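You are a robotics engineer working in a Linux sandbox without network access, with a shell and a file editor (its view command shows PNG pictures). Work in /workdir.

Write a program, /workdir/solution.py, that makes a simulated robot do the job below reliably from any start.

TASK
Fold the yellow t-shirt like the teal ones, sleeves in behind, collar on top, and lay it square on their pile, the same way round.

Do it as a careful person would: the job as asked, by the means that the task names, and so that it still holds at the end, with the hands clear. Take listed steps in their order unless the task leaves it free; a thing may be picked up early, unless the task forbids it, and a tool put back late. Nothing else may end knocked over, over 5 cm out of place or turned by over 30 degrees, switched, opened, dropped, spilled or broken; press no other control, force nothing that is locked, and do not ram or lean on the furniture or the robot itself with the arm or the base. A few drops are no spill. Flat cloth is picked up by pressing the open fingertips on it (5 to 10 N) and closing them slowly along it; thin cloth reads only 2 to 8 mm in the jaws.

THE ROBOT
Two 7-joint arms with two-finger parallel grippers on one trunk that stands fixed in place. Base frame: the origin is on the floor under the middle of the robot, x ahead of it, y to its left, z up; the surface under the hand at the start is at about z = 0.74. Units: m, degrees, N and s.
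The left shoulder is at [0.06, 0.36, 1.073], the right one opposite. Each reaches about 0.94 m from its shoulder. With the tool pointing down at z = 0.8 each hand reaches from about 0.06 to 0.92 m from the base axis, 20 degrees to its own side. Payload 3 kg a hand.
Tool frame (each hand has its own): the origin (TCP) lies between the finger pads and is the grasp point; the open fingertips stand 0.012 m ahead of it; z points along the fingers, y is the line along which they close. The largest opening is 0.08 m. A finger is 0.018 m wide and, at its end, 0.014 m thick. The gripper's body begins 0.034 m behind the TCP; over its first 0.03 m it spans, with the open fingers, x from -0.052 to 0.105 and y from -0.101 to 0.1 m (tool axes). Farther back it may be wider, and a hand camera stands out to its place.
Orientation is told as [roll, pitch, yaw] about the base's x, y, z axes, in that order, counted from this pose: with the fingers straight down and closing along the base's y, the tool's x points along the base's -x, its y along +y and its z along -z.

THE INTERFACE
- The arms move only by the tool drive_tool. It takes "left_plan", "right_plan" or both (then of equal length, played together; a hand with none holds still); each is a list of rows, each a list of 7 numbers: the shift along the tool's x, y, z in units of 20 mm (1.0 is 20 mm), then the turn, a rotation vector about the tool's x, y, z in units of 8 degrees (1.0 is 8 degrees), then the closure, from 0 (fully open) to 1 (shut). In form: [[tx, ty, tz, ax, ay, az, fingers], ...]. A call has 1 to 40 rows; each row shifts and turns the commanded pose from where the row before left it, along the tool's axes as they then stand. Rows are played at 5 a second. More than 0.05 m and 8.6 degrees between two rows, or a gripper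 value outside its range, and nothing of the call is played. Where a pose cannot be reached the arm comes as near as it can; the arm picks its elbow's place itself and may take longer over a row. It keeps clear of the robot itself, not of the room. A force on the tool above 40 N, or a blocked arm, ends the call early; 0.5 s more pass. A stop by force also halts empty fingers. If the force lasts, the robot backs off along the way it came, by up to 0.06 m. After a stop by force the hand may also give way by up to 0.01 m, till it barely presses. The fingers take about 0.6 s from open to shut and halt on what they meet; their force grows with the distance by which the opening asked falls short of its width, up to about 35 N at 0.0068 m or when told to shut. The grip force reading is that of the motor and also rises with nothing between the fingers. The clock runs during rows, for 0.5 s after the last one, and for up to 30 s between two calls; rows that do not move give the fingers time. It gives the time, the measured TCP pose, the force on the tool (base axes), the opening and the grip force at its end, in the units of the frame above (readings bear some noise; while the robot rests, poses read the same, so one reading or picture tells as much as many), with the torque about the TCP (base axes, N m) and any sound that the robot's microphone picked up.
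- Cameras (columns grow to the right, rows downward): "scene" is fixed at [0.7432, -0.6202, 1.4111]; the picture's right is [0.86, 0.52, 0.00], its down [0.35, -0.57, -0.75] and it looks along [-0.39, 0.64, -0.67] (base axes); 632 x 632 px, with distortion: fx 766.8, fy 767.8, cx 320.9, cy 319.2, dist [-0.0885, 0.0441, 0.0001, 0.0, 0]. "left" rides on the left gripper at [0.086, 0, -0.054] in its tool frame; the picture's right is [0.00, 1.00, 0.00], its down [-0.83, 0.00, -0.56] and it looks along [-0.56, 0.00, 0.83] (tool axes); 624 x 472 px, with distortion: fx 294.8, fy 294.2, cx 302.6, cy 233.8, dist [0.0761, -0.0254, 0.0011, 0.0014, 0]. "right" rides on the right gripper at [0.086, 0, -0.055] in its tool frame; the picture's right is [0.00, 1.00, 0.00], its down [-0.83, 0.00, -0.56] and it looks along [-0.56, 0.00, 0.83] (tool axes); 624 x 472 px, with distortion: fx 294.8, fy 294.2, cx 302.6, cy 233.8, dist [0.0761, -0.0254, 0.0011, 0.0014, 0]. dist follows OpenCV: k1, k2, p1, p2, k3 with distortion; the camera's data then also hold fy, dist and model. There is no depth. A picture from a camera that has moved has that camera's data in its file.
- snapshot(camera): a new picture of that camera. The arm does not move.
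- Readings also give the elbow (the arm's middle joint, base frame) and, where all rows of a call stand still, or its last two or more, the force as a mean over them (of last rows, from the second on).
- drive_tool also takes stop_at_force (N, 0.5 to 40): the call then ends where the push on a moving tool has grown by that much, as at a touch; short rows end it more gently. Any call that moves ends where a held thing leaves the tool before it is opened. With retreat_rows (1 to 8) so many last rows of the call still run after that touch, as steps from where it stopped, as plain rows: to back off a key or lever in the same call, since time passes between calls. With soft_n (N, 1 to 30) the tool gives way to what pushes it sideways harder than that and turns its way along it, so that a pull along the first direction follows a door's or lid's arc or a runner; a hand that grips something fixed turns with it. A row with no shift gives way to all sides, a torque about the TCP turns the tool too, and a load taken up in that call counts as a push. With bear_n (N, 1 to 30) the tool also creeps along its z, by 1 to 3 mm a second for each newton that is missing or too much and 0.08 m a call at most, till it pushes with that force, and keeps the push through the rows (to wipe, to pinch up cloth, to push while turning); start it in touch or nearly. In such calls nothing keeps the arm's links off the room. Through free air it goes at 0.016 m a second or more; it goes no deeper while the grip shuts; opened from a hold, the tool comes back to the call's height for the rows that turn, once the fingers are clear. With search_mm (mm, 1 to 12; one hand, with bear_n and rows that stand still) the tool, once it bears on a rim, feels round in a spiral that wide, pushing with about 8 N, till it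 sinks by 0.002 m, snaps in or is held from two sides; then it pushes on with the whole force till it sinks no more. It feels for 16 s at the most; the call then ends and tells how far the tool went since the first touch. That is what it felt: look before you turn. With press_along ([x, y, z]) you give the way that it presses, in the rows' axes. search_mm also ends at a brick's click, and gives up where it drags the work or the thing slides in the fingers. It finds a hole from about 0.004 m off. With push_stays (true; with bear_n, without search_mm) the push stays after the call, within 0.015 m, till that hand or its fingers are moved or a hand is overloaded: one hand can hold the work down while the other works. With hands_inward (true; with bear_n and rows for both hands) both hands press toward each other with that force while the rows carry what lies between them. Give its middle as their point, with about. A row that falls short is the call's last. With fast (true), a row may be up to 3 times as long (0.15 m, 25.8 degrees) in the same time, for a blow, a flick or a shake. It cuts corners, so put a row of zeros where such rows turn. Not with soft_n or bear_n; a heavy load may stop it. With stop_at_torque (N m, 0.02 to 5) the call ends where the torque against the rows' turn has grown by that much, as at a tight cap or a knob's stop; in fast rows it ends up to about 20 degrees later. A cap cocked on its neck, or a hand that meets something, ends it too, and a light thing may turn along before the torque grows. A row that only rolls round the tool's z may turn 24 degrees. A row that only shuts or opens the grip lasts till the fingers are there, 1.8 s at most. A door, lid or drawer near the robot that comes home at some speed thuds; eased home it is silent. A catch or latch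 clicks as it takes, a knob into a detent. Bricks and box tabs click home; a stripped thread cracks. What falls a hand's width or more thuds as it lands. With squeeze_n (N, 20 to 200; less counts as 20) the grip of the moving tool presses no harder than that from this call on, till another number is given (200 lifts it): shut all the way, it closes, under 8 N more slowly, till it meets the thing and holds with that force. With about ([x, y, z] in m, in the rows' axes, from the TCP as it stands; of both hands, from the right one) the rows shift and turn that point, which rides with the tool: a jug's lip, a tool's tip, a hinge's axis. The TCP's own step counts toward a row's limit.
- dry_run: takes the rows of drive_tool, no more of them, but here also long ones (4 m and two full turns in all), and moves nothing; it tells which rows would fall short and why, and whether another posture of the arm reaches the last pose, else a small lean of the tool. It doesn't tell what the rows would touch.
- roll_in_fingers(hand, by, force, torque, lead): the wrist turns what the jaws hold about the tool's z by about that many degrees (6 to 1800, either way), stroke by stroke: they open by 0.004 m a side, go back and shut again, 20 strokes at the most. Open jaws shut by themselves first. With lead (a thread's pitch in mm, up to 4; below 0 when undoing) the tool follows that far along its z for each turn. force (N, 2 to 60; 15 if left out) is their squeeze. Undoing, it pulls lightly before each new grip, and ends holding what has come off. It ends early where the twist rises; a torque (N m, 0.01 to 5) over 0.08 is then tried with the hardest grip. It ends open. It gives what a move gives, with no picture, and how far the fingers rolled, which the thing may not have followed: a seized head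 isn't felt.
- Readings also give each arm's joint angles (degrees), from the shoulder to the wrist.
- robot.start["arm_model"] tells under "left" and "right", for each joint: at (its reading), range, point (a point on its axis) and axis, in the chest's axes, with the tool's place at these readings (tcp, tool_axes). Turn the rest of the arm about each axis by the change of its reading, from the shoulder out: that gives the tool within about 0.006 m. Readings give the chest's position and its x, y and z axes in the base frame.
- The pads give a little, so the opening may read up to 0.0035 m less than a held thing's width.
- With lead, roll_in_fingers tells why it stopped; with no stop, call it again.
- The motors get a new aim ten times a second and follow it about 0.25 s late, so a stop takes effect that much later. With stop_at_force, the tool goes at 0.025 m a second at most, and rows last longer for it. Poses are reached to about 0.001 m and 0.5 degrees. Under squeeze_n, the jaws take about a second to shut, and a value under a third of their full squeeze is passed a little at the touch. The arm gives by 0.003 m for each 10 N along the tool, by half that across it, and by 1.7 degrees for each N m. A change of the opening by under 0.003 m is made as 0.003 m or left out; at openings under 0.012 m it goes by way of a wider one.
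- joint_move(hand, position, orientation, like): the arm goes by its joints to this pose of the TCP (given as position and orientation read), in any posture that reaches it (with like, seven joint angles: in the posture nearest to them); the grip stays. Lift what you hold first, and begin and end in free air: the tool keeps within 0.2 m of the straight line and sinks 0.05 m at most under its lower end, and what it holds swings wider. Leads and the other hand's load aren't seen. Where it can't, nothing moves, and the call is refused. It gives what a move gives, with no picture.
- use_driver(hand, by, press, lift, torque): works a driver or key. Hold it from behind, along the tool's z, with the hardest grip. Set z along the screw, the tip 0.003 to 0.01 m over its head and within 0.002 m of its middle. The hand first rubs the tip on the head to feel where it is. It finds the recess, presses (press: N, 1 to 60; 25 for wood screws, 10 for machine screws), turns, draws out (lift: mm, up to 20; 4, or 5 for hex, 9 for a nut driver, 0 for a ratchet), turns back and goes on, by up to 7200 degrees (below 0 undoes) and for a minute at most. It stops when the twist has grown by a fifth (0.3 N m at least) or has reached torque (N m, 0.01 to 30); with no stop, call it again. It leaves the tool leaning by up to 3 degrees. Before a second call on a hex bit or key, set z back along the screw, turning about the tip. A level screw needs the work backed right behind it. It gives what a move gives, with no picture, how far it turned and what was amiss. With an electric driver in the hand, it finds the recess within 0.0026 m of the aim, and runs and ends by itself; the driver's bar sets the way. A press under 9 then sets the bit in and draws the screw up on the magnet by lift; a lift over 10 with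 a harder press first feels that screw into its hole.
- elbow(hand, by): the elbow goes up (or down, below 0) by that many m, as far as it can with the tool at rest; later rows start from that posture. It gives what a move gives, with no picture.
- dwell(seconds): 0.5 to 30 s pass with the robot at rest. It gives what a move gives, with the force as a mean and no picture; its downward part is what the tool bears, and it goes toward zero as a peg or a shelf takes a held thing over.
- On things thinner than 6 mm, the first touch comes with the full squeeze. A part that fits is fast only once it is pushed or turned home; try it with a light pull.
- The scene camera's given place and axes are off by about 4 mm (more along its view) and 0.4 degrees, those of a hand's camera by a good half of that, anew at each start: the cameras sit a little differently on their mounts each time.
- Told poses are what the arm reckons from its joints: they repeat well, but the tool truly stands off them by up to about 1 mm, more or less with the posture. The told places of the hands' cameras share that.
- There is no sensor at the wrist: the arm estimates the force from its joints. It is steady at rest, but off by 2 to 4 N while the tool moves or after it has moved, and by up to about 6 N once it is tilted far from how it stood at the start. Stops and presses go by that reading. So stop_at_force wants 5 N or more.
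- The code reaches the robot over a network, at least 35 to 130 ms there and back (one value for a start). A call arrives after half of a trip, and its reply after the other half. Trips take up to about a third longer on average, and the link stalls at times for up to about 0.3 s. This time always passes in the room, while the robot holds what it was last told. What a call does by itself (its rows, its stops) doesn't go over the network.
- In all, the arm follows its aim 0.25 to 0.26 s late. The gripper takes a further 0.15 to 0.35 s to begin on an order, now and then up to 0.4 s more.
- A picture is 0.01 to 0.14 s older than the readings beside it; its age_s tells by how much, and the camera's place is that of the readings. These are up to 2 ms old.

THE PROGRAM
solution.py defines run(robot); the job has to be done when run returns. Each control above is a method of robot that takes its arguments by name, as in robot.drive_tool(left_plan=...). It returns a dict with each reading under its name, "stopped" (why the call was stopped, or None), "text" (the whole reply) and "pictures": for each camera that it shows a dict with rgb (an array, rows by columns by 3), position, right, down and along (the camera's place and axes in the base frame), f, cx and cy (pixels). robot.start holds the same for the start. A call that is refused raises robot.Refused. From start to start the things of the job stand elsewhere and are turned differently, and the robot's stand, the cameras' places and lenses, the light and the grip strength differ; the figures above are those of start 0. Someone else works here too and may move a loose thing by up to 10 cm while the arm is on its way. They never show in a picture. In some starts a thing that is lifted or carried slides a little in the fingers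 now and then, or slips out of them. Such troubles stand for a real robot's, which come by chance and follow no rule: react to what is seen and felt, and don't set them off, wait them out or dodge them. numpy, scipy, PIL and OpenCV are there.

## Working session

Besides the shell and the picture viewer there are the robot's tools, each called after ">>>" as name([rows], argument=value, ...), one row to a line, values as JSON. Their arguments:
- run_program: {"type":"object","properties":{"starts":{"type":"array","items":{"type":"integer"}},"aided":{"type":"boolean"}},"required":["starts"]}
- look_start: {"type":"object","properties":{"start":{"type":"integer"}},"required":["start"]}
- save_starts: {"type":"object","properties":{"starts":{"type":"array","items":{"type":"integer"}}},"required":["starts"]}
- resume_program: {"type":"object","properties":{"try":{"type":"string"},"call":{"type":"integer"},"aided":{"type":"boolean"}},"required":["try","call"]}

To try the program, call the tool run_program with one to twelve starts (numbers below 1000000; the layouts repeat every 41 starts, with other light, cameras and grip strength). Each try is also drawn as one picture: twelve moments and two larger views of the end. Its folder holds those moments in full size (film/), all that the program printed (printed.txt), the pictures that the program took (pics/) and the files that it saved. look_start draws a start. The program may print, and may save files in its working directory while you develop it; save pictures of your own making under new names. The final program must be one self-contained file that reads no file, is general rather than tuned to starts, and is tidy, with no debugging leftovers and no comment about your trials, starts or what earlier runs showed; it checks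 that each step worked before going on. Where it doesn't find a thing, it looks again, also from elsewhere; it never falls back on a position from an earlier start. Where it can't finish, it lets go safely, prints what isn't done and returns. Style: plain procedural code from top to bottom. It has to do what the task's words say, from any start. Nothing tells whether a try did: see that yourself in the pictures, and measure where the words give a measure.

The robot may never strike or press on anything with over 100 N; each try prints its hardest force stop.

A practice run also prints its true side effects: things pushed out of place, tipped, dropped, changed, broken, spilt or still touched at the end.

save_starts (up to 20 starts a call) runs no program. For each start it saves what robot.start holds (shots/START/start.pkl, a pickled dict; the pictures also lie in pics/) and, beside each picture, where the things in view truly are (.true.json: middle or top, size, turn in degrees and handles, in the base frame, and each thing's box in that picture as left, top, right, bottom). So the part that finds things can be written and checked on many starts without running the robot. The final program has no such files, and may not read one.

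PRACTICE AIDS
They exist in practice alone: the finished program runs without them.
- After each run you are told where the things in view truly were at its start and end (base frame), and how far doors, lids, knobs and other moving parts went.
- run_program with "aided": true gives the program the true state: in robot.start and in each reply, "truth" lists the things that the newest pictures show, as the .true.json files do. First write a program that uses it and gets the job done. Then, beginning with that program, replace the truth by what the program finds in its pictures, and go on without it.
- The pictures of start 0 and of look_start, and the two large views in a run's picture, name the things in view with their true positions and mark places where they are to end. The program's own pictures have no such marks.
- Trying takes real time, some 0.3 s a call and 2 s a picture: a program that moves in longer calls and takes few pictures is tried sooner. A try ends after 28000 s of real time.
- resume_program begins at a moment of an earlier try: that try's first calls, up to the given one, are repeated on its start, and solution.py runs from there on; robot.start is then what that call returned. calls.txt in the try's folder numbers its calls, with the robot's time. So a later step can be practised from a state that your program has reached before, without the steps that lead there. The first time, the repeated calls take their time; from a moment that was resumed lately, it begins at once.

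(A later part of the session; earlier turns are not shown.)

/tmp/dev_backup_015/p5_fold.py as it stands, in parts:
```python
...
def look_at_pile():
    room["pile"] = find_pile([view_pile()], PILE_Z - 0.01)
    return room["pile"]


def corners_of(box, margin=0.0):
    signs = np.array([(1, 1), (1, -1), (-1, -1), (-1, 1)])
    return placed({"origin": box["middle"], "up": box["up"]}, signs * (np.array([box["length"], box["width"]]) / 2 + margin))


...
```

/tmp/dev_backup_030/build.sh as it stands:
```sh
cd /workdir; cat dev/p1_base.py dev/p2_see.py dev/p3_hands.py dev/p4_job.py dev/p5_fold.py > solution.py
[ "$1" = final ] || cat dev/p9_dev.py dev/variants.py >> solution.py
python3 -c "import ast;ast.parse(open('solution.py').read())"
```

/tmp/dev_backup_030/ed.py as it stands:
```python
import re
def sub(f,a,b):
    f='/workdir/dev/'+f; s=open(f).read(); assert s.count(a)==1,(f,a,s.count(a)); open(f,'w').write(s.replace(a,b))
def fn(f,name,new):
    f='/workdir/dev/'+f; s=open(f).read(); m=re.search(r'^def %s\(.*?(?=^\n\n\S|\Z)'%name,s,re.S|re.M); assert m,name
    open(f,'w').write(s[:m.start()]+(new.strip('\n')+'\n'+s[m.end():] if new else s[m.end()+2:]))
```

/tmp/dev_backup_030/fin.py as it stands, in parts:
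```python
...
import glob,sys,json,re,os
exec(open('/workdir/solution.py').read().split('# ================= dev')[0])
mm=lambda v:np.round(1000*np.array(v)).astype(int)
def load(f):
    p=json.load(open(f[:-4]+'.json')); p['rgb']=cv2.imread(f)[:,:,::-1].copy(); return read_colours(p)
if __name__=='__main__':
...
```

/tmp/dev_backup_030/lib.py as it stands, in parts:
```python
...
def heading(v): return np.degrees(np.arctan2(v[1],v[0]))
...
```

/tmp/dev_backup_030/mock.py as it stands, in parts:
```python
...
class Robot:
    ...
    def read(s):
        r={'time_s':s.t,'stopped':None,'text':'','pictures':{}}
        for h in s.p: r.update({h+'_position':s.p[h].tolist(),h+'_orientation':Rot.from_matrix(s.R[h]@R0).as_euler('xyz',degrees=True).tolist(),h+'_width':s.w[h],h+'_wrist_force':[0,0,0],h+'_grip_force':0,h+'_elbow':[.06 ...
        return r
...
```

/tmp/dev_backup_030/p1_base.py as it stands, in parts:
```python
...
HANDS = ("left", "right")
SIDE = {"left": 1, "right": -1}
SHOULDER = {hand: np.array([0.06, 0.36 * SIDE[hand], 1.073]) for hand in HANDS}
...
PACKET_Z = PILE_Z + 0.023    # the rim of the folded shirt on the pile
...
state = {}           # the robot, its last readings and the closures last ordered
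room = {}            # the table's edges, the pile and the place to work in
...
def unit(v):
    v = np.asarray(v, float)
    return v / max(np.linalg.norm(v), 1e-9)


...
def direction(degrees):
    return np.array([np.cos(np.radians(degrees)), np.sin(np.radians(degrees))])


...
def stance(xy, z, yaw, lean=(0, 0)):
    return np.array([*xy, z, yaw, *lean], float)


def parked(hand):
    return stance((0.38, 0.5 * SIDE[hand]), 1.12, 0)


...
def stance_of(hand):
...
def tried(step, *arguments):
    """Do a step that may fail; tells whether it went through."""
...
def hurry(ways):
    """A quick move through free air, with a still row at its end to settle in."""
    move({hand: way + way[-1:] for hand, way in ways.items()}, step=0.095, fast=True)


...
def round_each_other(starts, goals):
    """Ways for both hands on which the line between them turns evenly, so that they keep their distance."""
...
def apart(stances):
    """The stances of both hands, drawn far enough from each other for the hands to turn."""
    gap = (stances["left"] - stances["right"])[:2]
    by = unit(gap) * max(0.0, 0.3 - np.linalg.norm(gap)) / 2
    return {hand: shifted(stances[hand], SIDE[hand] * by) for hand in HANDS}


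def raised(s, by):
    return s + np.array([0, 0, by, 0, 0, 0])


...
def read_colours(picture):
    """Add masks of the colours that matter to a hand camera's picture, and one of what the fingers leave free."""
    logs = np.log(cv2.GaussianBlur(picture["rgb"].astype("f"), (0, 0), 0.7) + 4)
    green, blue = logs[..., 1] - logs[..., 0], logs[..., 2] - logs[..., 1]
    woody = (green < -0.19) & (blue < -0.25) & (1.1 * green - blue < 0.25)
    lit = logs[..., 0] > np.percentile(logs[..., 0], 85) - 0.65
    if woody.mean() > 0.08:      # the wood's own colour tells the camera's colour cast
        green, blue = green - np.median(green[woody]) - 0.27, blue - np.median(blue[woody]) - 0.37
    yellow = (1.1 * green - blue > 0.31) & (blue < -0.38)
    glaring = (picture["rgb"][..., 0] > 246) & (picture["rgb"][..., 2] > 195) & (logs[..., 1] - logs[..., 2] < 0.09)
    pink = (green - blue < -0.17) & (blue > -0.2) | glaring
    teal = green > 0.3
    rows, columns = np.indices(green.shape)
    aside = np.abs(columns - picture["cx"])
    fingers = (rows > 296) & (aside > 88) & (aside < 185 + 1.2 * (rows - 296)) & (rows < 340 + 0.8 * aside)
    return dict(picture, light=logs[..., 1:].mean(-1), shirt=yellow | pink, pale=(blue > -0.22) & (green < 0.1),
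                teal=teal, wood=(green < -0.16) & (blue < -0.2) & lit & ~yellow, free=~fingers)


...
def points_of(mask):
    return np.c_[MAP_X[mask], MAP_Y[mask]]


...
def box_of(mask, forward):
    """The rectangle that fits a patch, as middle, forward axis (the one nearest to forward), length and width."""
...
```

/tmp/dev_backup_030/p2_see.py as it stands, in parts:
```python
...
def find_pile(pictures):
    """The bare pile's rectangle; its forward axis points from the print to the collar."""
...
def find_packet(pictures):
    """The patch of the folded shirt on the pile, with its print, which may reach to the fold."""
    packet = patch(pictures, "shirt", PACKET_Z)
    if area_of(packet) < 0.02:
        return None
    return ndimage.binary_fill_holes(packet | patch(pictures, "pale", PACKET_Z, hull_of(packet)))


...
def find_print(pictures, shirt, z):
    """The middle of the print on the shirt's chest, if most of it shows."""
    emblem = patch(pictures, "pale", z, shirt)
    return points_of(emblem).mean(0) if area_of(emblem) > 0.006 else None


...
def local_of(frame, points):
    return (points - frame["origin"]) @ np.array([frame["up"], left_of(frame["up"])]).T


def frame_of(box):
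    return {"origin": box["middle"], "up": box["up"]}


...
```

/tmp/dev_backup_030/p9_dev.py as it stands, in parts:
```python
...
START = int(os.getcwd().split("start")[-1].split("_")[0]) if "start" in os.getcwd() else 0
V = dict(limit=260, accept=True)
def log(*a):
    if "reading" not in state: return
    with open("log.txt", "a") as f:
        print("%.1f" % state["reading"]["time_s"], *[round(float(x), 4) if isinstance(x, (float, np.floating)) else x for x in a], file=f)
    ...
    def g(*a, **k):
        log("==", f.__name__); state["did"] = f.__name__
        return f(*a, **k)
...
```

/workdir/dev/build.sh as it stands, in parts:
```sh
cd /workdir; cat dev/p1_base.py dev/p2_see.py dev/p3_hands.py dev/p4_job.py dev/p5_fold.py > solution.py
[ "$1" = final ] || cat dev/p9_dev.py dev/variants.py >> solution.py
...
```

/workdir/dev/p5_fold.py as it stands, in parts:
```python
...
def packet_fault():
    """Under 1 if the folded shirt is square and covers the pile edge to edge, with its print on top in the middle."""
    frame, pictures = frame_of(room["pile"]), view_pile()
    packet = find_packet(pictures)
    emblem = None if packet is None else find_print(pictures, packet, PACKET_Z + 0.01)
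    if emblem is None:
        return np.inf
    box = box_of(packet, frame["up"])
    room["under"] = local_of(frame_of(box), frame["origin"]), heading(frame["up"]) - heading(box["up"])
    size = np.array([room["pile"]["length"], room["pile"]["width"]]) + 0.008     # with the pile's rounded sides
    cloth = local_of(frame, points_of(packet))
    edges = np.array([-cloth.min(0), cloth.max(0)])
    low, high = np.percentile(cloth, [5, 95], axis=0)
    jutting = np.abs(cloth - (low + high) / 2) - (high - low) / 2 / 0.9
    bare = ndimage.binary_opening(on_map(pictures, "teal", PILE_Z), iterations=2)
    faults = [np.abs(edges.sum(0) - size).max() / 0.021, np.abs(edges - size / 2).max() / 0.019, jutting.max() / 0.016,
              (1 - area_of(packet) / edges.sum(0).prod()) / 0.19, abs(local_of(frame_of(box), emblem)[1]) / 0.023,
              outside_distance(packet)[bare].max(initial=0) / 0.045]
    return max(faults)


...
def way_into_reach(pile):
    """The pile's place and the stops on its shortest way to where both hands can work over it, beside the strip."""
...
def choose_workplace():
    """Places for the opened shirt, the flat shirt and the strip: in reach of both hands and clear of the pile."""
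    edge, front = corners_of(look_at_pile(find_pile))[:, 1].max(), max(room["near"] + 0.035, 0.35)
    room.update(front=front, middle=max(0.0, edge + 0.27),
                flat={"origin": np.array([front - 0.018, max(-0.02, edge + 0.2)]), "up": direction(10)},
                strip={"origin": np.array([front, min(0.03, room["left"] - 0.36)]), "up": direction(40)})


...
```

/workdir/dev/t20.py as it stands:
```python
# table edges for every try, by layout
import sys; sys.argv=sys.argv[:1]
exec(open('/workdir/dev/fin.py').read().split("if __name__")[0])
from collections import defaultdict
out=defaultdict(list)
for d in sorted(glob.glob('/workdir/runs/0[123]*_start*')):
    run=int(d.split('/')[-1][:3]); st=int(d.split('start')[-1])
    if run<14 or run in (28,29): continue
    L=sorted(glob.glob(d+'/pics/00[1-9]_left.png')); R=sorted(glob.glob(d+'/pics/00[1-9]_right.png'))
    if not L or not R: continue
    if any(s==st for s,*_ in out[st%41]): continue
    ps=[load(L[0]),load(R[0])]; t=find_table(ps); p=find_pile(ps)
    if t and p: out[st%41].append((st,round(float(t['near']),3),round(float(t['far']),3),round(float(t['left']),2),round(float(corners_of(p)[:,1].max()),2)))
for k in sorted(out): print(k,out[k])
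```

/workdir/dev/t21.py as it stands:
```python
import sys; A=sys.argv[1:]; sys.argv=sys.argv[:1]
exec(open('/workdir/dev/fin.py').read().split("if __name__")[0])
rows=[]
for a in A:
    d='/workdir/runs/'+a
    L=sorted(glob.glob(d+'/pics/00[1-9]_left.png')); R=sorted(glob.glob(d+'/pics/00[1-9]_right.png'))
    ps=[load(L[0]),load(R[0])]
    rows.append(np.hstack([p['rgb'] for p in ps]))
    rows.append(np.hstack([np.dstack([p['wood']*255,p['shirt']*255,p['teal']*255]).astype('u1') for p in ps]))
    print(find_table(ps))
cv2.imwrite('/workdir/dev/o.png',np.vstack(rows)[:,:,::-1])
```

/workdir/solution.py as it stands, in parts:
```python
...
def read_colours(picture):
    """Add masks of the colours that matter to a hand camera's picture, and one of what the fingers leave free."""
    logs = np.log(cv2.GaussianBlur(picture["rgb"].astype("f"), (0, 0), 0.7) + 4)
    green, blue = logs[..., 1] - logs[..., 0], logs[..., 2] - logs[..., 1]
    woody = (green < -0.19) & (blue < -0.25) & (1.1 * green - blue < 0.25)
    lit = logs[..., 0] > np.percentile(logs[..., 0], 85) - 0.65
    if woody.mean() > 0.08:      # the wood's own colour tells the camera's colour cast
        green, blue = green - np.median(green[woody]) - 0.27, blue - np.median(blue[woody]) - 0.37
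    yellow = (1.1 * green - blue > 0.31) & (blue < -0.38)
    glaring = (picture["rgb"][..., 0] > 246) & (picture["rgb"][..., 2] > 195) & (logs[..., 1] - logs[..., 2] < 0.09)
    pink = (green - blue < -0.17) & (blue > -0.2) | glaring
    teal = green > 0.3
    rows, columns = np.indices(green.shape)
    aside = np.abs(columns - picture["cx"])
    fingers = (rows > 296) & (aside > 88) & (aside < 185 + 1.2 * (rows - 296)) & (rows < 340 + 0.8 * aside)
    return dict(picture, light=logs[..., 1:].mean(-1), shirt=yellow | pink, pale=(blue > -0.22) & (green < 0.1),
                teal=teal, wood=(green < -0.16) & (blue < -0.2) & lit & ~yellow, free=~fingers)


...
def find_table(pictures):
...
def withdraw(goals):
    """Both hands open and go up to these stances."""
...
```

```bash
cd /workdir && cat > dev/t22.py <<'E'
import sys; sys.argv=sys.argv[:1]
exec(open('/workdir/dev/fin.py').read().split("if __name__")[0])
seen=set(); rows=[]
fs=glob.glob('/workdir/shots/*/pics/000_[lr]*t.png')+glob.glob('/workdir/runs/*/pics/000_[lr]*t.png')
for f in sorted(fs):
    st=int(re.search(r'(?:start|shots/)(\d+)/',f).group(1)); h='l' if 'left' in f else 'r'
    if (st,h) in seen or re.search(r'runs/0(28|29|07|08|10|11|12|13|19|2[013])_',f) and st<50: continue
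    seen.add((st,h))
    p=json.load(open(f[:-4]+'.json')); rgb=cv2.imread(f)[:,:,::-1]
    logs=np.log(cv2.GaussianBlur(rgb.astype('f'),(0,0),.7)+4); g,b=logs[...,1]-logs[...,0],logs[...,2]-logs[...,1]
    old=(g<-.19)&(b<-.25)&(1.1*g-b<.25)
    loose=(g<-.08)&(b<-.15)&(g+b<-.38)&(1.1*g-b<.45)
    if loose.mean()<.01: continue
    fing=[np.median(x[335:365,135:165]) for x in (g,b)]
    rows.append((st,h,old.mean(),loose.mean(),np.median(g[loose]),np.median(b[loose]),np.median(g[old]),np.median(b[old])))
rows.sort(key=lambda r:r[2]/r[3])
for r in rows[:14]+rows[-3:]: print(r[0],r[1],np.round(r[2:],3))
a=np.array([r[2:] for r in rows]); print(len(a)); 
for n,v in (('g',a[:,2]),('b',a[:,3]),('y',1.1*a[:,2]-a[:,3]),('sum',a[:,2]+a[:,3])): print(n,np.percentile(v,[0,2,10,50,90,98,100]).round(3),v.std().round(3))
E
python3 dev/t22.py
```

```text
1026 l [ 0.073  0.504 -0.166 -0.336 -0.199 -0.368]
5 r [ 0.332  0.543 -0.2   -0.32  -0.214 -0.349]
76 l [ 0.28   0.455 -0.199 -0.322 -0.215 -0.341]
14 l [ 0.407  0.619 -0.207 -0.396 -0.224 -0.414]
2 r [ 0.335  0.508 -0.201 -0.304 -0.213 -0.328]
2012 r [ 0.354  0.535 -0.203 -0.329 -0.217 -0.358]
1034 l [ 0.456  0.668 -0.281 -0.372 -0.306 -0.411]
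27 r [ 0.346  0.496 -0.209 -0.307 -0.219 -0.327]
39 l [ 0.304  0.432 -0.233 -0.327 -0.249 -0.342]
36 r [ 0.344  0.485 -0.226 -0.3   -0.236 -0.321]
176 l [ 0.313  0.441 -0.208 -0.332 -0.221 -0.353]
258 l [ 0.353  0.49  -0.269 -0.365 -0.291 -0.399]
2002 l [ 0.352  0.483 -0.206 -0.36  -0.217 -0.381]
7 r [ 0.386  0.528 -0.24  -0.285 -0.25  -0.302]
1032 r [ 0.63   0.644 -0.272 -0.41  -0.273 -0.41 ]
1032 l [ 0.54   0.552 -0.266 -0.403 -0.267 -0.403]
26 r [ 0.562  0.573 -0.313 -0.387 -0.313 -0.387]
214
g [-0.355 -0.323 -0.295 -0.258 -0.226 -0.204 -0.166] 0.028
b [-0.456 -0.433 -0.413 -0.363 -0.32  -0.304 -0.285] 0.035
y [0.011 0.025 0.045 0.079 0.117 0.139 0.169] 0.028
sum [-0.783 -0.746 -0.699 -0.625 -0.552 -0.52  -0.503] 0.057
```

```bash
cd /workdir && python3 - <<'E'
exec(open('dev/ed.py').read())
sub('p1_base.py','''    woody = (green < -0.19) & (blue < -0.25) & (1.1 * green - blue < 0.25)
    lit = logs[..., 0] > np.percentile(logs[..., 0], 85) - 0.65
    if woody.mean() > 0.08:      # the wood's own colour tells the camera's colour cast
        green, blue = green - np.median(green[woody]) - 0.27, blue - np.median(blue[woody]) - 0.37
''','''    lit = logs[..., 0] > np.percentile(logs[..., 0], 85) - 0.65
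    for slack in (0.08, 0.0):     # the wood's own colour tells the camera's colour cast, roughly and then closely
        woody = (green < slack - 0.19) & (blue < slack - 0.25) & (1.1 * green - blue < slack + 0.25)
        if woody.mean() > 0.08:
            green, blue = green - np.median(green[woody]) - 0.27, blue - np.median(blue[woody]) - 0.37
''')
sub('p5_fold.py','''    edge, front = corners_of(look_at_pile(find_pile))[:, 1].max(), max(room["near"] + 0.035, 0.35)
''','''    edge, front = corners_of(look_at_pile(find_pile))[:, 1].max(), np.clip(room["near"] + 0.035, 0.35, 0.487)
''')
E
sh dev/build.sh final; python3 dev/t21.py 030_start1026; python3 dev/t20.py > /tmp/t20_new.txt; cat /tmp/t20_new.txt | cut -c1-130 | head -42
for s in 1025:200:230 1029:240:270 1031:240:272 1031:570:600; do IFS=: read a b c <<< $s; echo $a; awk -v b=$b -v c=$c '$2>b && $2<c {printf "%s:%s:%s ", $1,$2,substr($4,1,5)}' runs/030_start$a/calls.txt; echo; done; ls runs/030_start1031/pics/*.png | xargs -n1 basename | tr '\n' ' '
```

```text
{'near': np.float64(0.4479999999999993), 'far': np.float64(1.0399999999999998), 'left': np.float64(0.5179999999999998)}
0 [(0, 0.346, 0.926, 0.32, -0.47), (41, 0.352, 0.932, 0.32, -0.46), (1025, 0.35, 0.938, 0.32, -0.46)]
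1 [(1, 0.446, 1.036, 0.52, -0.25), (1026, 0.448, 1.04, 0.52, -0.25)]
2 [(2, 0.248, 0.82, 0.37, -0.48), (43, 0.25, 0.834, 0.37, -0.47), (1027, 0.252, 0.836, 0.36, -0.48)]
3 [(3, 0.25, 0.834, 0.42, -0.44), (44, 0.25, 0.834, 0.42, -0.44), (1028, 0.248, 0.832, 0.42, -0.45)]
4 [(4, 0.404, 0.994, 0.47, -0.27), (45, 0.4, 0.98, 0.47, -0.27), (1029, 0.4, 0.99, 0.47, -0.27)]
5 [(5, 0.25, 0.834, 0.32, -0.53), (1030, 0.252, 0.836, 0.32, -0.53)]
6 [(6, 0.346, 0.932, 0.47, -0.31), (1031, 0.348, 0.928, 0.47, -0.31)]
7 [(7, 0.346, 0.938, 0.47, -0.39), (1032, 0.348, 0.934, 0.47, -0.39)]
8 [(8, 0.352, 0.93, 0.42, -0.3), (49, 0.342, 0.926, 0.42, -0.3), (1033, 0.348, 0.93, 0.42, -0.3)]
9 [(9, 0.348, 0.934, 0.32, -0.53), (50, 0.348, 0.934, 0.32, -0.53), (1034, 0.352, 1.04, 0.44, -0.53)]
10 [(10, 0.394, 0.982, 0.57, -0.2), (1035, 0.398, 0.98, 0.57, -0.2)]
11 [(11, 0.348, 0.934, 0.52, -0.29), (52, 0.348, 0.928, 0.52, -0.28), (1036, 0.352, 0.934, 0.52, -0.29)]
12 [(12, 0.45, 1.038, 0.32, -0.4)]
13 [(13, 0.298, 0.88, 0.57, -0.28), (54, 0.298, 0.874, 0.57, -0.28)]
14 [(14, 0.35, 0.94, 0.42, -0.32), (55, 0.344, 0.934, 0.42, -0.32)]
15 [(15, 0.396, 0.98, 0.48, -0.35)]
16 [(16, 0.3, 0.884, 0.52, -0.23), (57, 0.296, 0.878, 0.52, -0.24)]
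17 [(17, 0.3, 0.886, 0.37, -0.46)]
18 [(18, 0.25, 0.83, 0.47, -0.33), (59, 0.252, 0.83, 0.47, -0.33)]
19 [(19, 0.348, 0.926, 0.32, -0.52)]
20 [(61, 0.3, 0.884, 0.37, -0.46)]
21 [(62, 0.4, 0.99, 0.42, -0.37)]
22 [(22, 0.348, 0.934, 0.47, -0.33), (63, 0.344, 0.934, 0.47, -0.32)]
23 [(64, 0.346, 0.932, 0.32, -0.42)]
24 [(65, 0.248, 0.834, 0.47, -0.28)]
25 [(25, 0.398, 0.994, 0.37, -0.46), (66, 0.246, 1.036, 0.75, -0.46)]
26 [(26, 0.252, 0.828, 0.75, -0.38)]
27 [(27, 0.452, 1.044, 0.52, -0.23)]
28 [(28, 0.4, 0.988, 0.32, -0.44)]
29 [(70, 0.348, 0.932, 0.52, -0.24)]
30 [(30, 0.448, 1.03, 0.52, -0.19)]
31 [(31, 0.35, 0.932, 0.47, -0.22)]
32 [(73, 0.348, 0.932, 0.46, -0.38)]
33 [(33, 0.248, 0.83, 0.37, -0.48), (74, 0.246, 0.838, 0.37, -0.48)]
34 [(75, 0.448, 1.04, 0.47, -0.34)]
35 [(76, 0.348, 0.94, 0.42, -0.32)]
36 [(77, 0.348, 0.932, 0.42, -0.41)]
39 [(39, 0.448, 1.03, 0.52, -0.33)]
40 [(40, 0.348, 0.932, 0.42, -0.44)]
1025
118:202.0:drive 119:202.0:snaps 120:202.3:dry_r 121:204.8:drive 122:204.9:snaps 123:205.0:snaps 124:205.3:dry_r 125:209.1:drive 126:216.1:drive 127:216.8:drive 128:222.9:drive 129:223.0:dry_r 130:225.9:drive 131:226.0:snaps 132:226.1:snaps 133:226.5:dry_r 134:227.6:drive 135:227.7:snaps 136:227.8:snaps 137:228.0:dry_r 138:229.8:drive 139:229.8:snaps 
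1029
151:242.0:drive 152:247.8:drive 153:247.8:dry_r 154:253.8:drive 155:253.8:dry_r 156:257.7:drive 157:259.3:drive 158:259.4:dry_r 159:262.1:drive 160:263.6:joint 161:263.6:snaps 162:264.2:dry_r 163:266.1:drive 164:266.2:snaps 165:266.3:snaps 166:266.6:dry_r 167:268.3:drive 168:268.4:dry_r 
1031
154:241.9:drive 155:247.5:drive 156:247.6:dry_r 157:253.7:drive 158:253.7:dry_r 159:257.4:drive 160:258.8:drive 161:258.9:dry_r 162:260.1:drive 163:263.8:joint 164:268.5:joint 165:268.5:snaps 166:268.9:dry_r 167:270.7:drive 168:270.7:snaps 169:270.8:snaps 170:271.1:dry_r 
1031
350:575.3:drive 351:575.4:dry_r 352:579.1:drive 353:585.2:drive 354:585.2:dry_r 355:586.5:drive 356:589.9:joint 357:594.7:joint 358:594.8:snaps 359:595.1:dry_r 360:597.1:drive 361:597.2:dry_r 
000_left.png 000_right.png 000_scene.png 003_left.png 004_right.png 007_right.png 011_left.png 012_right.png 028_left.png 046_left.png 047_right.png 063_left.png 083_left.png 084_right.png 100_left.png 118_left.png 119_right.png 134_left.png 135_right.png 146_left.png 147_right.png 157_left.png 158_right.png 162_right.png 174_right.png 177_left.png 178_right.png 193_right.png 196_left.png 197_right.png 215_left.png 216_right.png 219_right.png 231_right.png 234_right.png 237_left.png 238_right.png 251_left.png 267_left.png 268_right.png 282_left.png 298_left.png 299_right.png 312_left.png 329_left.png 330_right.png 343_left.png 344_right.png 355_left.png 356_right.png 366_left.png 367_right.png 370_right.png 381_right.png 385_left.png 386_right.png 400_right.png 411_right.png 414_right.png 
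```

```bash
cd /workdir && python3 - <<'E'
exec(open('dev/ed.py').read())
sub('p1_base.py','''    for slack in (0.08, 0.0):     # the wood's own colour tells the camera's colour cast, roughly and then closely
        woody = (green < slack - 0.19) & (blue < slack - 0.25) & (1.1 * green - blue < slack + 0.25)
        if woody.mean() > 0.08:
''','''    for least in (0.01, 0.08):     # the wood's own colour tells the camera's colour cast, roughly and then closely
        woody = (green < -0.19) & (blue < -0.25) & (1.1 * green - blue < 0.25) & lit
        if woody.mean() > least:
''')
E
sh dev/build.sh final; python3 dev/t20.py | cut -c1-130; python3 dev/t21.py 030_start1026 027_start66; python3 -c "
import cv2;i=cv2.imread('/workdir/dev/o.png');cv2.imwrite('/workdir/dev/o.png',cv2.resize(i,None,fx=.55,fy=.55,interpolation=cv2.INTER_AREA))"
```

```text
0 [(0, 0.346, 0.926, 0.32, -0.47), (41, 0.352, 0.932, 0.32, -0.46), (1025, 0.35, 0.938, 0.32, -0.46)]
1 [(1, 0.446, 1.036, 0.52, -0.25), (1026, 0.448, 1.04, 0.52, -0.25)]
2 [(2, 0.248, 0.82, 0.37, -0.48), (43, 0.25, 0.834, 0.37, -0.47), (1027, 0.252, 0.836, 0.36, -0.48)]
3 [(3, 0.25, 0.834, 0.42, -0.44), (44, 0.25, 0.834, 0.42, -0.44), (1028, 0.248, 0.832, 0.42, -0.45)]
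4 [(4, 0.404, 0.994, 0.47, -0.27), (45, 0.4, 0.98, 0.47, -0.27), (1029, 0.4, 0.99, 0.47, -0.27)]
5 [(5, 0.25, 0.834, 0.32, -0.53), (1030, 0.252, 0.834, 0.32, -0.53)]
6 [(6, 0.346, 0.932, 0.47, -0.31), (1031, 0.348, 0.928, 0.47, -0.31)]
7 [(7, 0.346, 0.938, 0.47, -0.39), (1032, 0.348, 0.934, 0.47, -0.39)]
8 [(8, 0.352, 0.93, 0.42, -0.3), (49, 0.342, 0.926, 0.42, -0.3), (1033, 0.348, 0.93, 0.42, -0.3)]
9 [(9, 0.348, 0.934, 0.32, -0.53), (50, 0.348, 0.934, 0.32, -0.53), (1034, 0.352, 0.93, 0.32, -0.53)]
10 [(10, 0.394, 0.982, 0.57, -0.2), (1035, 0.398, 0.98, 0.57, -0.2)]
11 [(11, 0.348, 0.934, 0.52, -0.29), (52, 0.348, 0.928, 0.52, -0.28), (1036, 0.352, 0.934, 0.52, -0.29)]
12 [(12, 0.45, 1.038, 0.32, -0.4)]
13 [(13, 0.298, 0.88, 0.57, -0.28), (54, 0.298, 0.874, 0.57, -0.28)]
14 [(14, 0.35, 0.94, 0.42, -0.32), (55, 0.344, 0.934, 0.42, -0.32)]
15 [(15, 0.396, 0.98, 0.48, -0.35)]
16 [(16, 0.3, 0.884, 0.52, -0.23), (57, 0.296, 0.878, 0.52, -0.24)]
17 [(17, 0.3, 0.886, 0.37, -0.46)]
18 [(18, 0.25, 0.83, 0.47, -0.33), (59, 0.252, 0.83, 0.47, -0.33)]
19 [(19, 0.348, 0.926, 0.32, -0.52)]
20 [(61, 0.3, 0.884, 0.37, -0.46)]
21 [(62, 0.4, 0.986, 0.42, -0.37)]
22 [(22, 0.348, 0.934, 0.47, -0.33), (63, 0.344, 0.934, 0.47, -0.32)]
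23 [(64, 0.346, 0.932, 0.32, -0.42)]
24 [(65, 0.248, 0.834, 0.47, -0.28)]
25 [(25, 0.398, 0.993, 0.37, -0.46), (66, 0.398, 0.982, 0.37, -0.46)]
26 [(26, 0.252, 0.828, 0.32, -0.38)]
27 [(27, 0.452, 1.044, 0.52, -0.23)]
28 [(28, 0.4, 0.988, 0.32, -0.44)]
29 [(70, 0.348, 0.932, 0.52, -0.24)]
30 [(30, 0.448, 1.03, 0.52, -0.19)]
31 [(31, 0.35, 0.932, 0.47, -0.22)]
32 [(73, 0.348, 0.93, 0.46, -0.38)]
33 [(33, 0.248, 0.83, 0.37, -0.48), (74, 0.246, 0.838, 0.37, -0.48)]
34 [(75, 0.448, 1.028, 0.47, -0.34)]
35 [(76, 0.348, 0.94, 0.42, -0.32)]
36 [(77, 0.348, 0.932, 0.42, -0.41)]
39 [(39, 0.448, 1.03, 0.52, -0.33)]
40 [(40, 0.348, 0.932, 0.42, -0.44)]
{'near': np.float64(0.4479999999999993), 'far': np.float64(1.0399999999999998), 'left': np.float64(0.5179999999999998)}
{'near': np.float64(0.39799999999999924), 'far': np.float64(0.9819999999999998), 'left': np.float64(0.37399999999999967)}
```

View /workdir/dev/o.png

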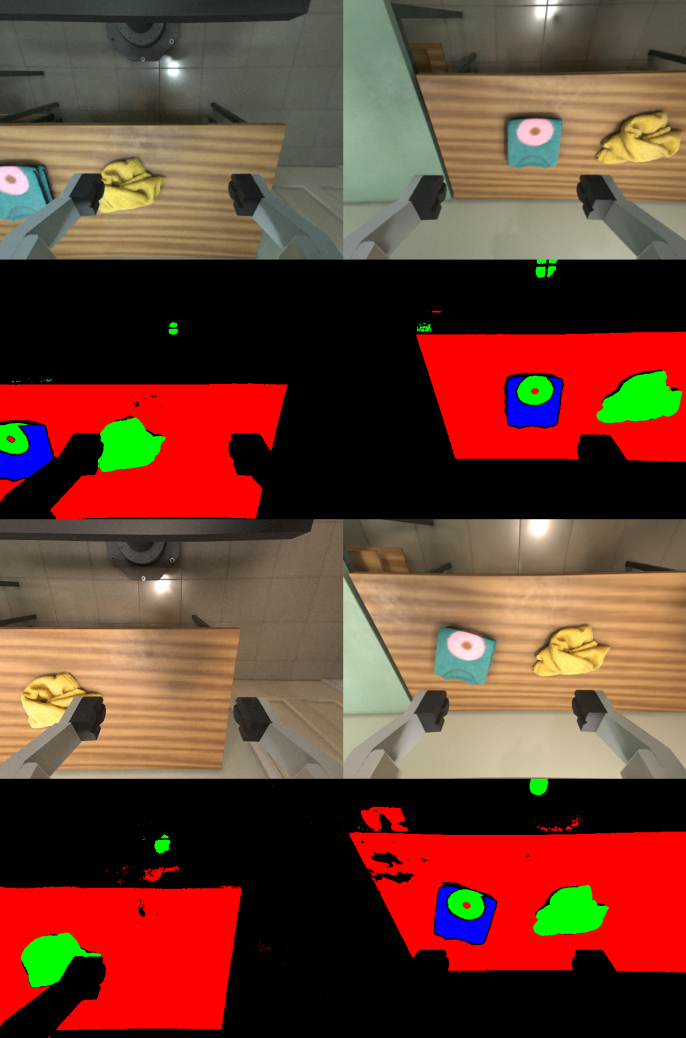

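```bash
cd /workdir && ls runs/030_start1025/pics/1[3-7]*.png runs/030_start1029/pics/1[7-9]*.png | xargs -n1 basename | tr '\n' ' '
```

```text
131_right.png 143_right.png 146_left.png 147_right.png 157_left.png 158_right.png 161_left.png 162_right.png 165_right.png 178_right.png 171_right.png 174_left.png 175_right.png 188_right.png 191_left.png 192_right.png 
```

```bash
cd /workdir && cat > dev/t23.py <<'E'
import sys; sys.argv=sys.argv[:1]
exec(open('/workdir/dev/fin.py').read().split("if __name__")[0])
from multiprocessing import Pool
cv2.setNumThreads(1)
src=open('/workdir/solution.py').read()
cur=re.search(r'^def read_colours.*?(?=^\n\n\S)',src,re.S|re.M).group(0)
a=cur.index('    for least'); b=cur.index('    yellow =')
alt=cur[:a]+'''    warmth = -(green + blue) * (lit & (1.1 * green - blue < 0.25))
    woody = warmth > np.percentile(warmth, 92) - 0.2
    green, blue = green - np.median(green[woody]) - 0.27, blue - np.median(blue[woody]) - 0.37
'''+cur[b:]
exec(alt.replace('read_colours','alt_colours'))
def raw(f):
    p=json.load(open(f[:-4]+'.json')); p['rgb']=cv2.imread(f)[:,:,::-1].copy(); return p
def job(d):
    L=sorted(glob.glob(d+'/pics/00[1-9]_left.png')); R=sorted(glob.glob(d+'/pics/00[1-9]_right.png'))
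    ps=[raw(L[0]),raw(R[0])]; ref=find_table([read_colours(p) for p in ps]); res=[]
    for f in (read_colours,alt_colours):
        r=[]
        for gain in ((1,1,1),(1,.95,.9),(.9,.95,1),(.95,1,.95),(1,.95,1)):
            t=find_table([f(dict(p,rgb=(p['rgb']*np.array(gain)).astype('u1'))) for p in ps])
            r.append(1 if t is None else int(max(abs(t[k]-ref[k]) for k in t)>.02))
        res.append(r)
    return d.split('/')[-1],res
ds=sorted(glob.glob('/workdir/runs/02[67]_*')+glob.glob('/workdir/runs/030_*'))+['/workdir/runs/025_start26','/workdir/runs/020_start258']
out=Pool(8).map(job,ds)
for n,r in out:
    if np.any(r): print(n,r)
print(np.sum([r for n,r in out],axis=0),len(out))
E
time python3 dev/t23.py
python3 - <<'E'
import cv2,numpy as np
fs=['030_start1025/pics/146_left','030_start1025/pics/157_left','030_start1029/pics/188_right','030_start1031/pics/193_right']
im=[cv2.imread('/workdir/runs/'+f+'.png') for f in fs]
cv2.imwrite('/workdir/dev/o.png',np.vstack([np.hstack(im[:2]),np.hstack(im[2:])]))
E
```

```text
multiprocessing.pool.RemoteTraceback: 
"""
Traceback (most recent call last):
  File "/workdir/dev/t23.py", line 17, in job
    ps=[raw(L[0]),raw(R[0])]; ref=find_table([read_colours(p) for p in ps]); res=[]
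            ~^^^
IndexError: list index out of range
"""

The above exception was the direct cause of the following exception:

Traceback (most recent call last):
  File "/workdir/dev/t23.py", line 26, in <module>
    out=Pool(8).map(job,ds)
IndexError: list index out of range

real	0m38.032s
user	1m2.452s
sys	0m12.094s
```

View /workdir/dev/o.png

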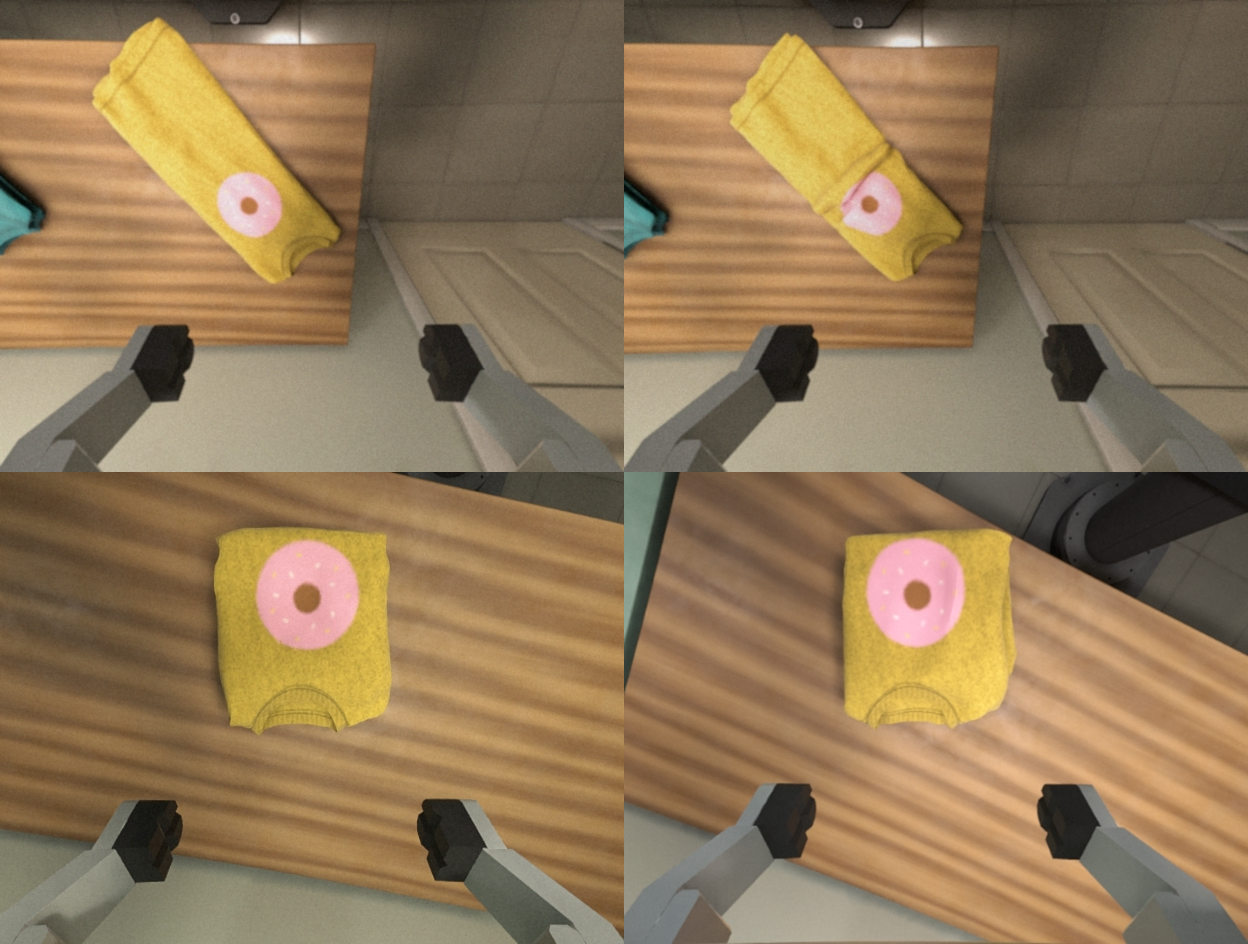

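```bash
cd /workdir && sed -i "s#,'/workdir/runs/020_start258'##" dev/t23.py && python3 dev/t23.py; cat > dev/t24.py <<'E'
import sys; sys.argv=sys.argv[:1]
exec(open('/workdir/dev/fin.py').read().split("if __name__")[0])
out={}
for d in sorted(glob.glob('/workdir/runs/0[123]*_start*'))[::-1]:
    run=int(d.split('/')[-1][:3]); st=int(d.split('start')[-1])
    if run<14 or run in (28,29) or st%41 in out: continue
    L=sorted(glob.glob(d+'/pics/00[1-9]_left.png')); R=sorted(glob.glob(d+'/pics/00[1-9]_right.png'))
    if not L or not R: continue
    ps=[load(L[0]),load(R[0])]; room.update(find_table(ps)); room['pile']=find_pile([load(R[-1])]) or find_pile(ps)
    look_at_pile=lambda f: room['pile']; choose_workplace(); s=way_into_reach(room['pile'])
    out[st%41]=[round(float(x),3) for x in (*s[-1],heading(room['pile']['up']),*room['strip']['origin'])]
print(sorted(out.items())); open('/workdir/dev/poses.txt','w').write(repr(sorted(out.items())))
for f in ('030_start1029/pics/188_right','030_start1031/pics/193_right'):
    p=load('/workdir/runs/'+f+'.png'); pk=find_packet([p]); box=box_of(pk,direction(0)); P=local_of(frame_of(box),points_of(pk)); a,b=np.percentile(P,[5,95],axis=0)
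    print(f,box['middle'],mm(np.ptp(P,axis=0)),mm(np.abs(P-(a+b)/2).max(0)-(b-a)/1.8),mm(local_of(frame_of(box),find_print([p],pk,PACKET_Z+.01))))
E
python3 dev/t24.py
```

```text
030_start1026 [[0, 0, 1, 1, 0], [0, 0, 0, 0, 0]]
[[0 0 1 1 0]
 [0 0 0 0 0]] 37
[(0, [0.568, -0.346, 27.451, 0.385, -0.038]), (1, [0.68, -0.2, 1.364, 0.483, 0.03]), (2, [0.497, -0.372, -8.544, 0.35, 0.004]), (3, [0.58, -0.298, -8.086, 0.35, 0.03]), (4, [0.614, -0.312, 9.099, 0.435, 0.03]), (5, [0.459, -0.427, -1.741, 0.35, -0.04]), (6, [0.512, -0.38, 22.072, 0.383, 0.03]), (7, [0.567, -0.346, 29.09, 0.383, 0.03]), (8, [0.578, -0.362, 20.958, 0.383, 0.03]), (9, [0.519, -0.391, 9.921, 0.387, -0.038]), (10, [0.713, -0.217, 16.058, 0.433, 0.03]), (11, [0.596, -0.24, -20.065, 0.387, 0.03]), (12, [0.61, -0.345, 17.52, 0.485, -0.04]), (13, [0.522, -0.368, 23.501, 0.35, 0.03]), (14, [0.683, -0.165, -8.02, 0.379, 0.03]), (15, [0.593, -0.33, 32.389, 0.431, 0.03]), (16, [0.572, -0.347, 11.733, 0.35, 0.03]), (17, [0.59, -0.363, 15.615, 0.35, 0.008]), (18, [0.58, -0.282, -13.304, 0.35, 0.03]), (19, [0.506, -0.299, -27.296, 0.383, -0.044]), (20, [0.586, -0.301, -2.856, 0.35, 0.006]), (21, [0.608, -0.33, 14.394, 0.435, 0.03]), (22, [0.58, -0.258, -21.838, 0.379, 0.03]), (23, [0.519, -0.38, 21.027, 0.381, -0.038]), (24, [0.499, -0.353, -14.875, 0.35, 0.03]), (25, [0.642, -0.194, -17.067, 0.433, 0.014]), (26, [0.424, -0.28, 34.145, 0.35, -0.04]), (27, [0.652, -0.173, -22.275, 0.485, 0.03]), (28, [0.545, -0.285, -25.91, 0.435, -0.038]), (29, [0.537, -0.311, -19.092, 0.383, 0.03]), (30, [0.646, -0.307, 14.578, 0.483, 0.03]), (31, [0.525, -0.252, -33.576, 0.385, 0.03]), (32, [0.539, -0.359, 21.803, 0.383, 0.03]), (33, [0.577, -0.339, 1.768, 0.35, 0.008]), (34, [0.63, -0.331, 18.413, 0.483, 0.03]), (35, [0.519, -0.379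, 5.177, 0.383, 0.03]), (36, [0.513, -0.384, -0.052, 0.383, 0.03]), (39, [0.731, -0.167, 11.88, 0.483, 0.03]), (40, [0.599, -0.246, -16.24, 0.383, 0.03])]
030_start1029/pics/188_right [ 0.61126064 -0.31368809] [232 207] [10  8] [-44   6]
030_start1031/pics/193_right [ 0.50971295 -0.38309764] [221 209] [8 9] [-46  -9]
```

```bash
cd /workdir && python3 - <<'E'
exec(open('dev/ed.py').read())
s=open('dev/p1_base.py').read(); a=s.index('    for least'); b=s.index('    yellow =')
open('dev/p1_base.py','w').write(s[:a]+'''    warmth = -(green + blue) * (lit & (1.1 * green - blue < 0.25))
    woody = warmth > np.percentile(warmth, 92) - 0.2     # the wood's own colour tells the camera's colour cast
    green, blue = green - np.median(green[woody]) - 0.27, blue - np.median(blue[woody]) - 0.37
'''+s[b:])
sub('p5_fold.py','room["pile"]["width"]]) + 0.008 ','room["pile"]["width"]]) + 0.01 ')
E
sh dev/build.sh final; cat > dev/t25.py <<'E'
import sys; sys.argv=sys.argv[:1]
exec(open('/workdir/dev/fin.py').read().split("if __name__")[0])
from multiprocessing import Pool
cv2.setNumThreads(1)
def job(f):
    rgb=cv2.imread(f)[:,:,::-1]
    logs=np.log(cv2.GaussianBlur(rgb.astype('f'),(0,0),.7)+4)[::2,::2]; g,b=logs[...,1]-logs[...,0],logs[...,2]-logs[...,1]
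    old=(g<-.19)&(b<-.25)&(1.1*g-b<.25); lit = logs[..., 0] > np.percentile(logs[..., 0], 85) - 0.65
    w=-(g+b)*(lit&(1.1*g-b<.25)); new=w>np.percentile(w,92)-.2
    return f,[np.median(g[new])-np.median(g[old]),np.median(b[new])-np.median(b[old]),new.mean(),old.mean()]
fs=[f for f in glob.glob('/workdir/runs/0[23][07]_*/pics/*_[lr]*t.png') if '1026' not in f and '/020' not in f and '/000_' not in f]
out=Pool(4).map(job,fs); a=np.array([o[1] for o in out]); print(len(a)); print(np.percentile(a,[0,1,10,50,90,99,100],axis=0).round(3))
for k in np.argsort(-np.abs(a[:,:2]).max(1))[:6]: print(out[k][0],a[k].round(3))
E
python3 dev/t25.py
cat > dev/air.py <<'E'

POSES = @@
def run(robot):
    state.update(robot=robot, reading=robot.start, closure={hand: 0.0 for hand in HANDS}, mishaps=0)
    V.update(limit=400)
    room.update(far=1.03, near=0.45, under=((0, 0), 0))
    global call, check_hold, pinch, edge_at
    _call = call
    def call(control, plans, **o):
        r = _call(control, plans, **o)
        if control == "dry_run" and "fall short" in r["text"]: log("DRY", r["text"][:400])
        if control == "drive_tool": log("J", *[np.round(r[h + "_joint angles"]) for h in HANDS], r["left_elbow"], r["right_elbow"], r["text"].split("\n")[0][:200])
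        return r
    check_hold = lambda *a: None
    edge_at = lambda *a: 0.084
    def pinch(goals, opening):
        above = {hand: raised(s, 0.1) for hand, s in goals.items()}
        ways = round_each_other({hand: stance_of(hand) for hand in HANDS}, apart(above))
        hurry({hand: ways[hand] + [s] for hand, s in above.items()})
    for lay, (x, y, hd, ox, oy) in POSES[(START - 12) // 41 % 12::12]:
        log("#### layout", lay)
        pile = room["pile"] = dict(middle=np.array([x, y]), up=direction(hd), length=0.214, width=0.177)
        withdraw({hand: stance((ox + 0.1, 0.05 + 0.17 * SIDE[hand]), 1.17, 0, (-8, 0)) for hand in HANDS})
        tried(fold_onto_pile, None, {"origin": np.array([ox, oy]), "up": direction(40)}, pile)
        out = pile["middle"] + 0.06 * pile["up"] - SHOULDER["right"][:2]
        short = unit(out) * max(0.0, np.linalg.norm(out) - 0.68)
        withdraw({"left": parked("left"), "right": stance(SHOULDER["right"][:2] + out - short, 1.08, hd, 130 * short - 21 * pile["up"])})
E
cat > dev/mkair.sh <<'E'
cd /workdir; sh dev/build.sh; python3 -c "
open('solution.py','a').write(open('dev/air.py').read().replace('@@',open('dev/poses.txt').read()))"
E
sh dev/mkair.sh
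```

```text
861
[[-0.072 -0.115  0.201  0.156]
 [-0.038 -0.056  0.223  0.207]
 [-0.004 -0.006  0.287  0.285]
 [-0.    -0.001  0.411  0.438]
 [ 0.002  0.004  0.565  0.602]
 [ 0.013  0.017  0.669  0.695]
 [ 0.019  0.027  0.707  0.756]]
/workdir/runs/027_start75/pics/003_left.png [-0.072 -0.115  0.278  0.662]
/workdir/runs/027_start75/pics/205_left.png [-0.059 -0.1    0.281  0.571]
/workdir/runs/027_start75/pics/285_left.png [-0.05  -0.084  0.285  0.554]
/workdir/runs/027_start75/pics/047_left.png [-0.047 -0.08   0.293  0.571]
/workdir/runs/027_start75/pics/270_left.png [-0.047 -0.072  0.289  0.563]
/workdir/runs/027_start75/pics/011_left.png [-0.037 -0.061  0.366  0.671]
```

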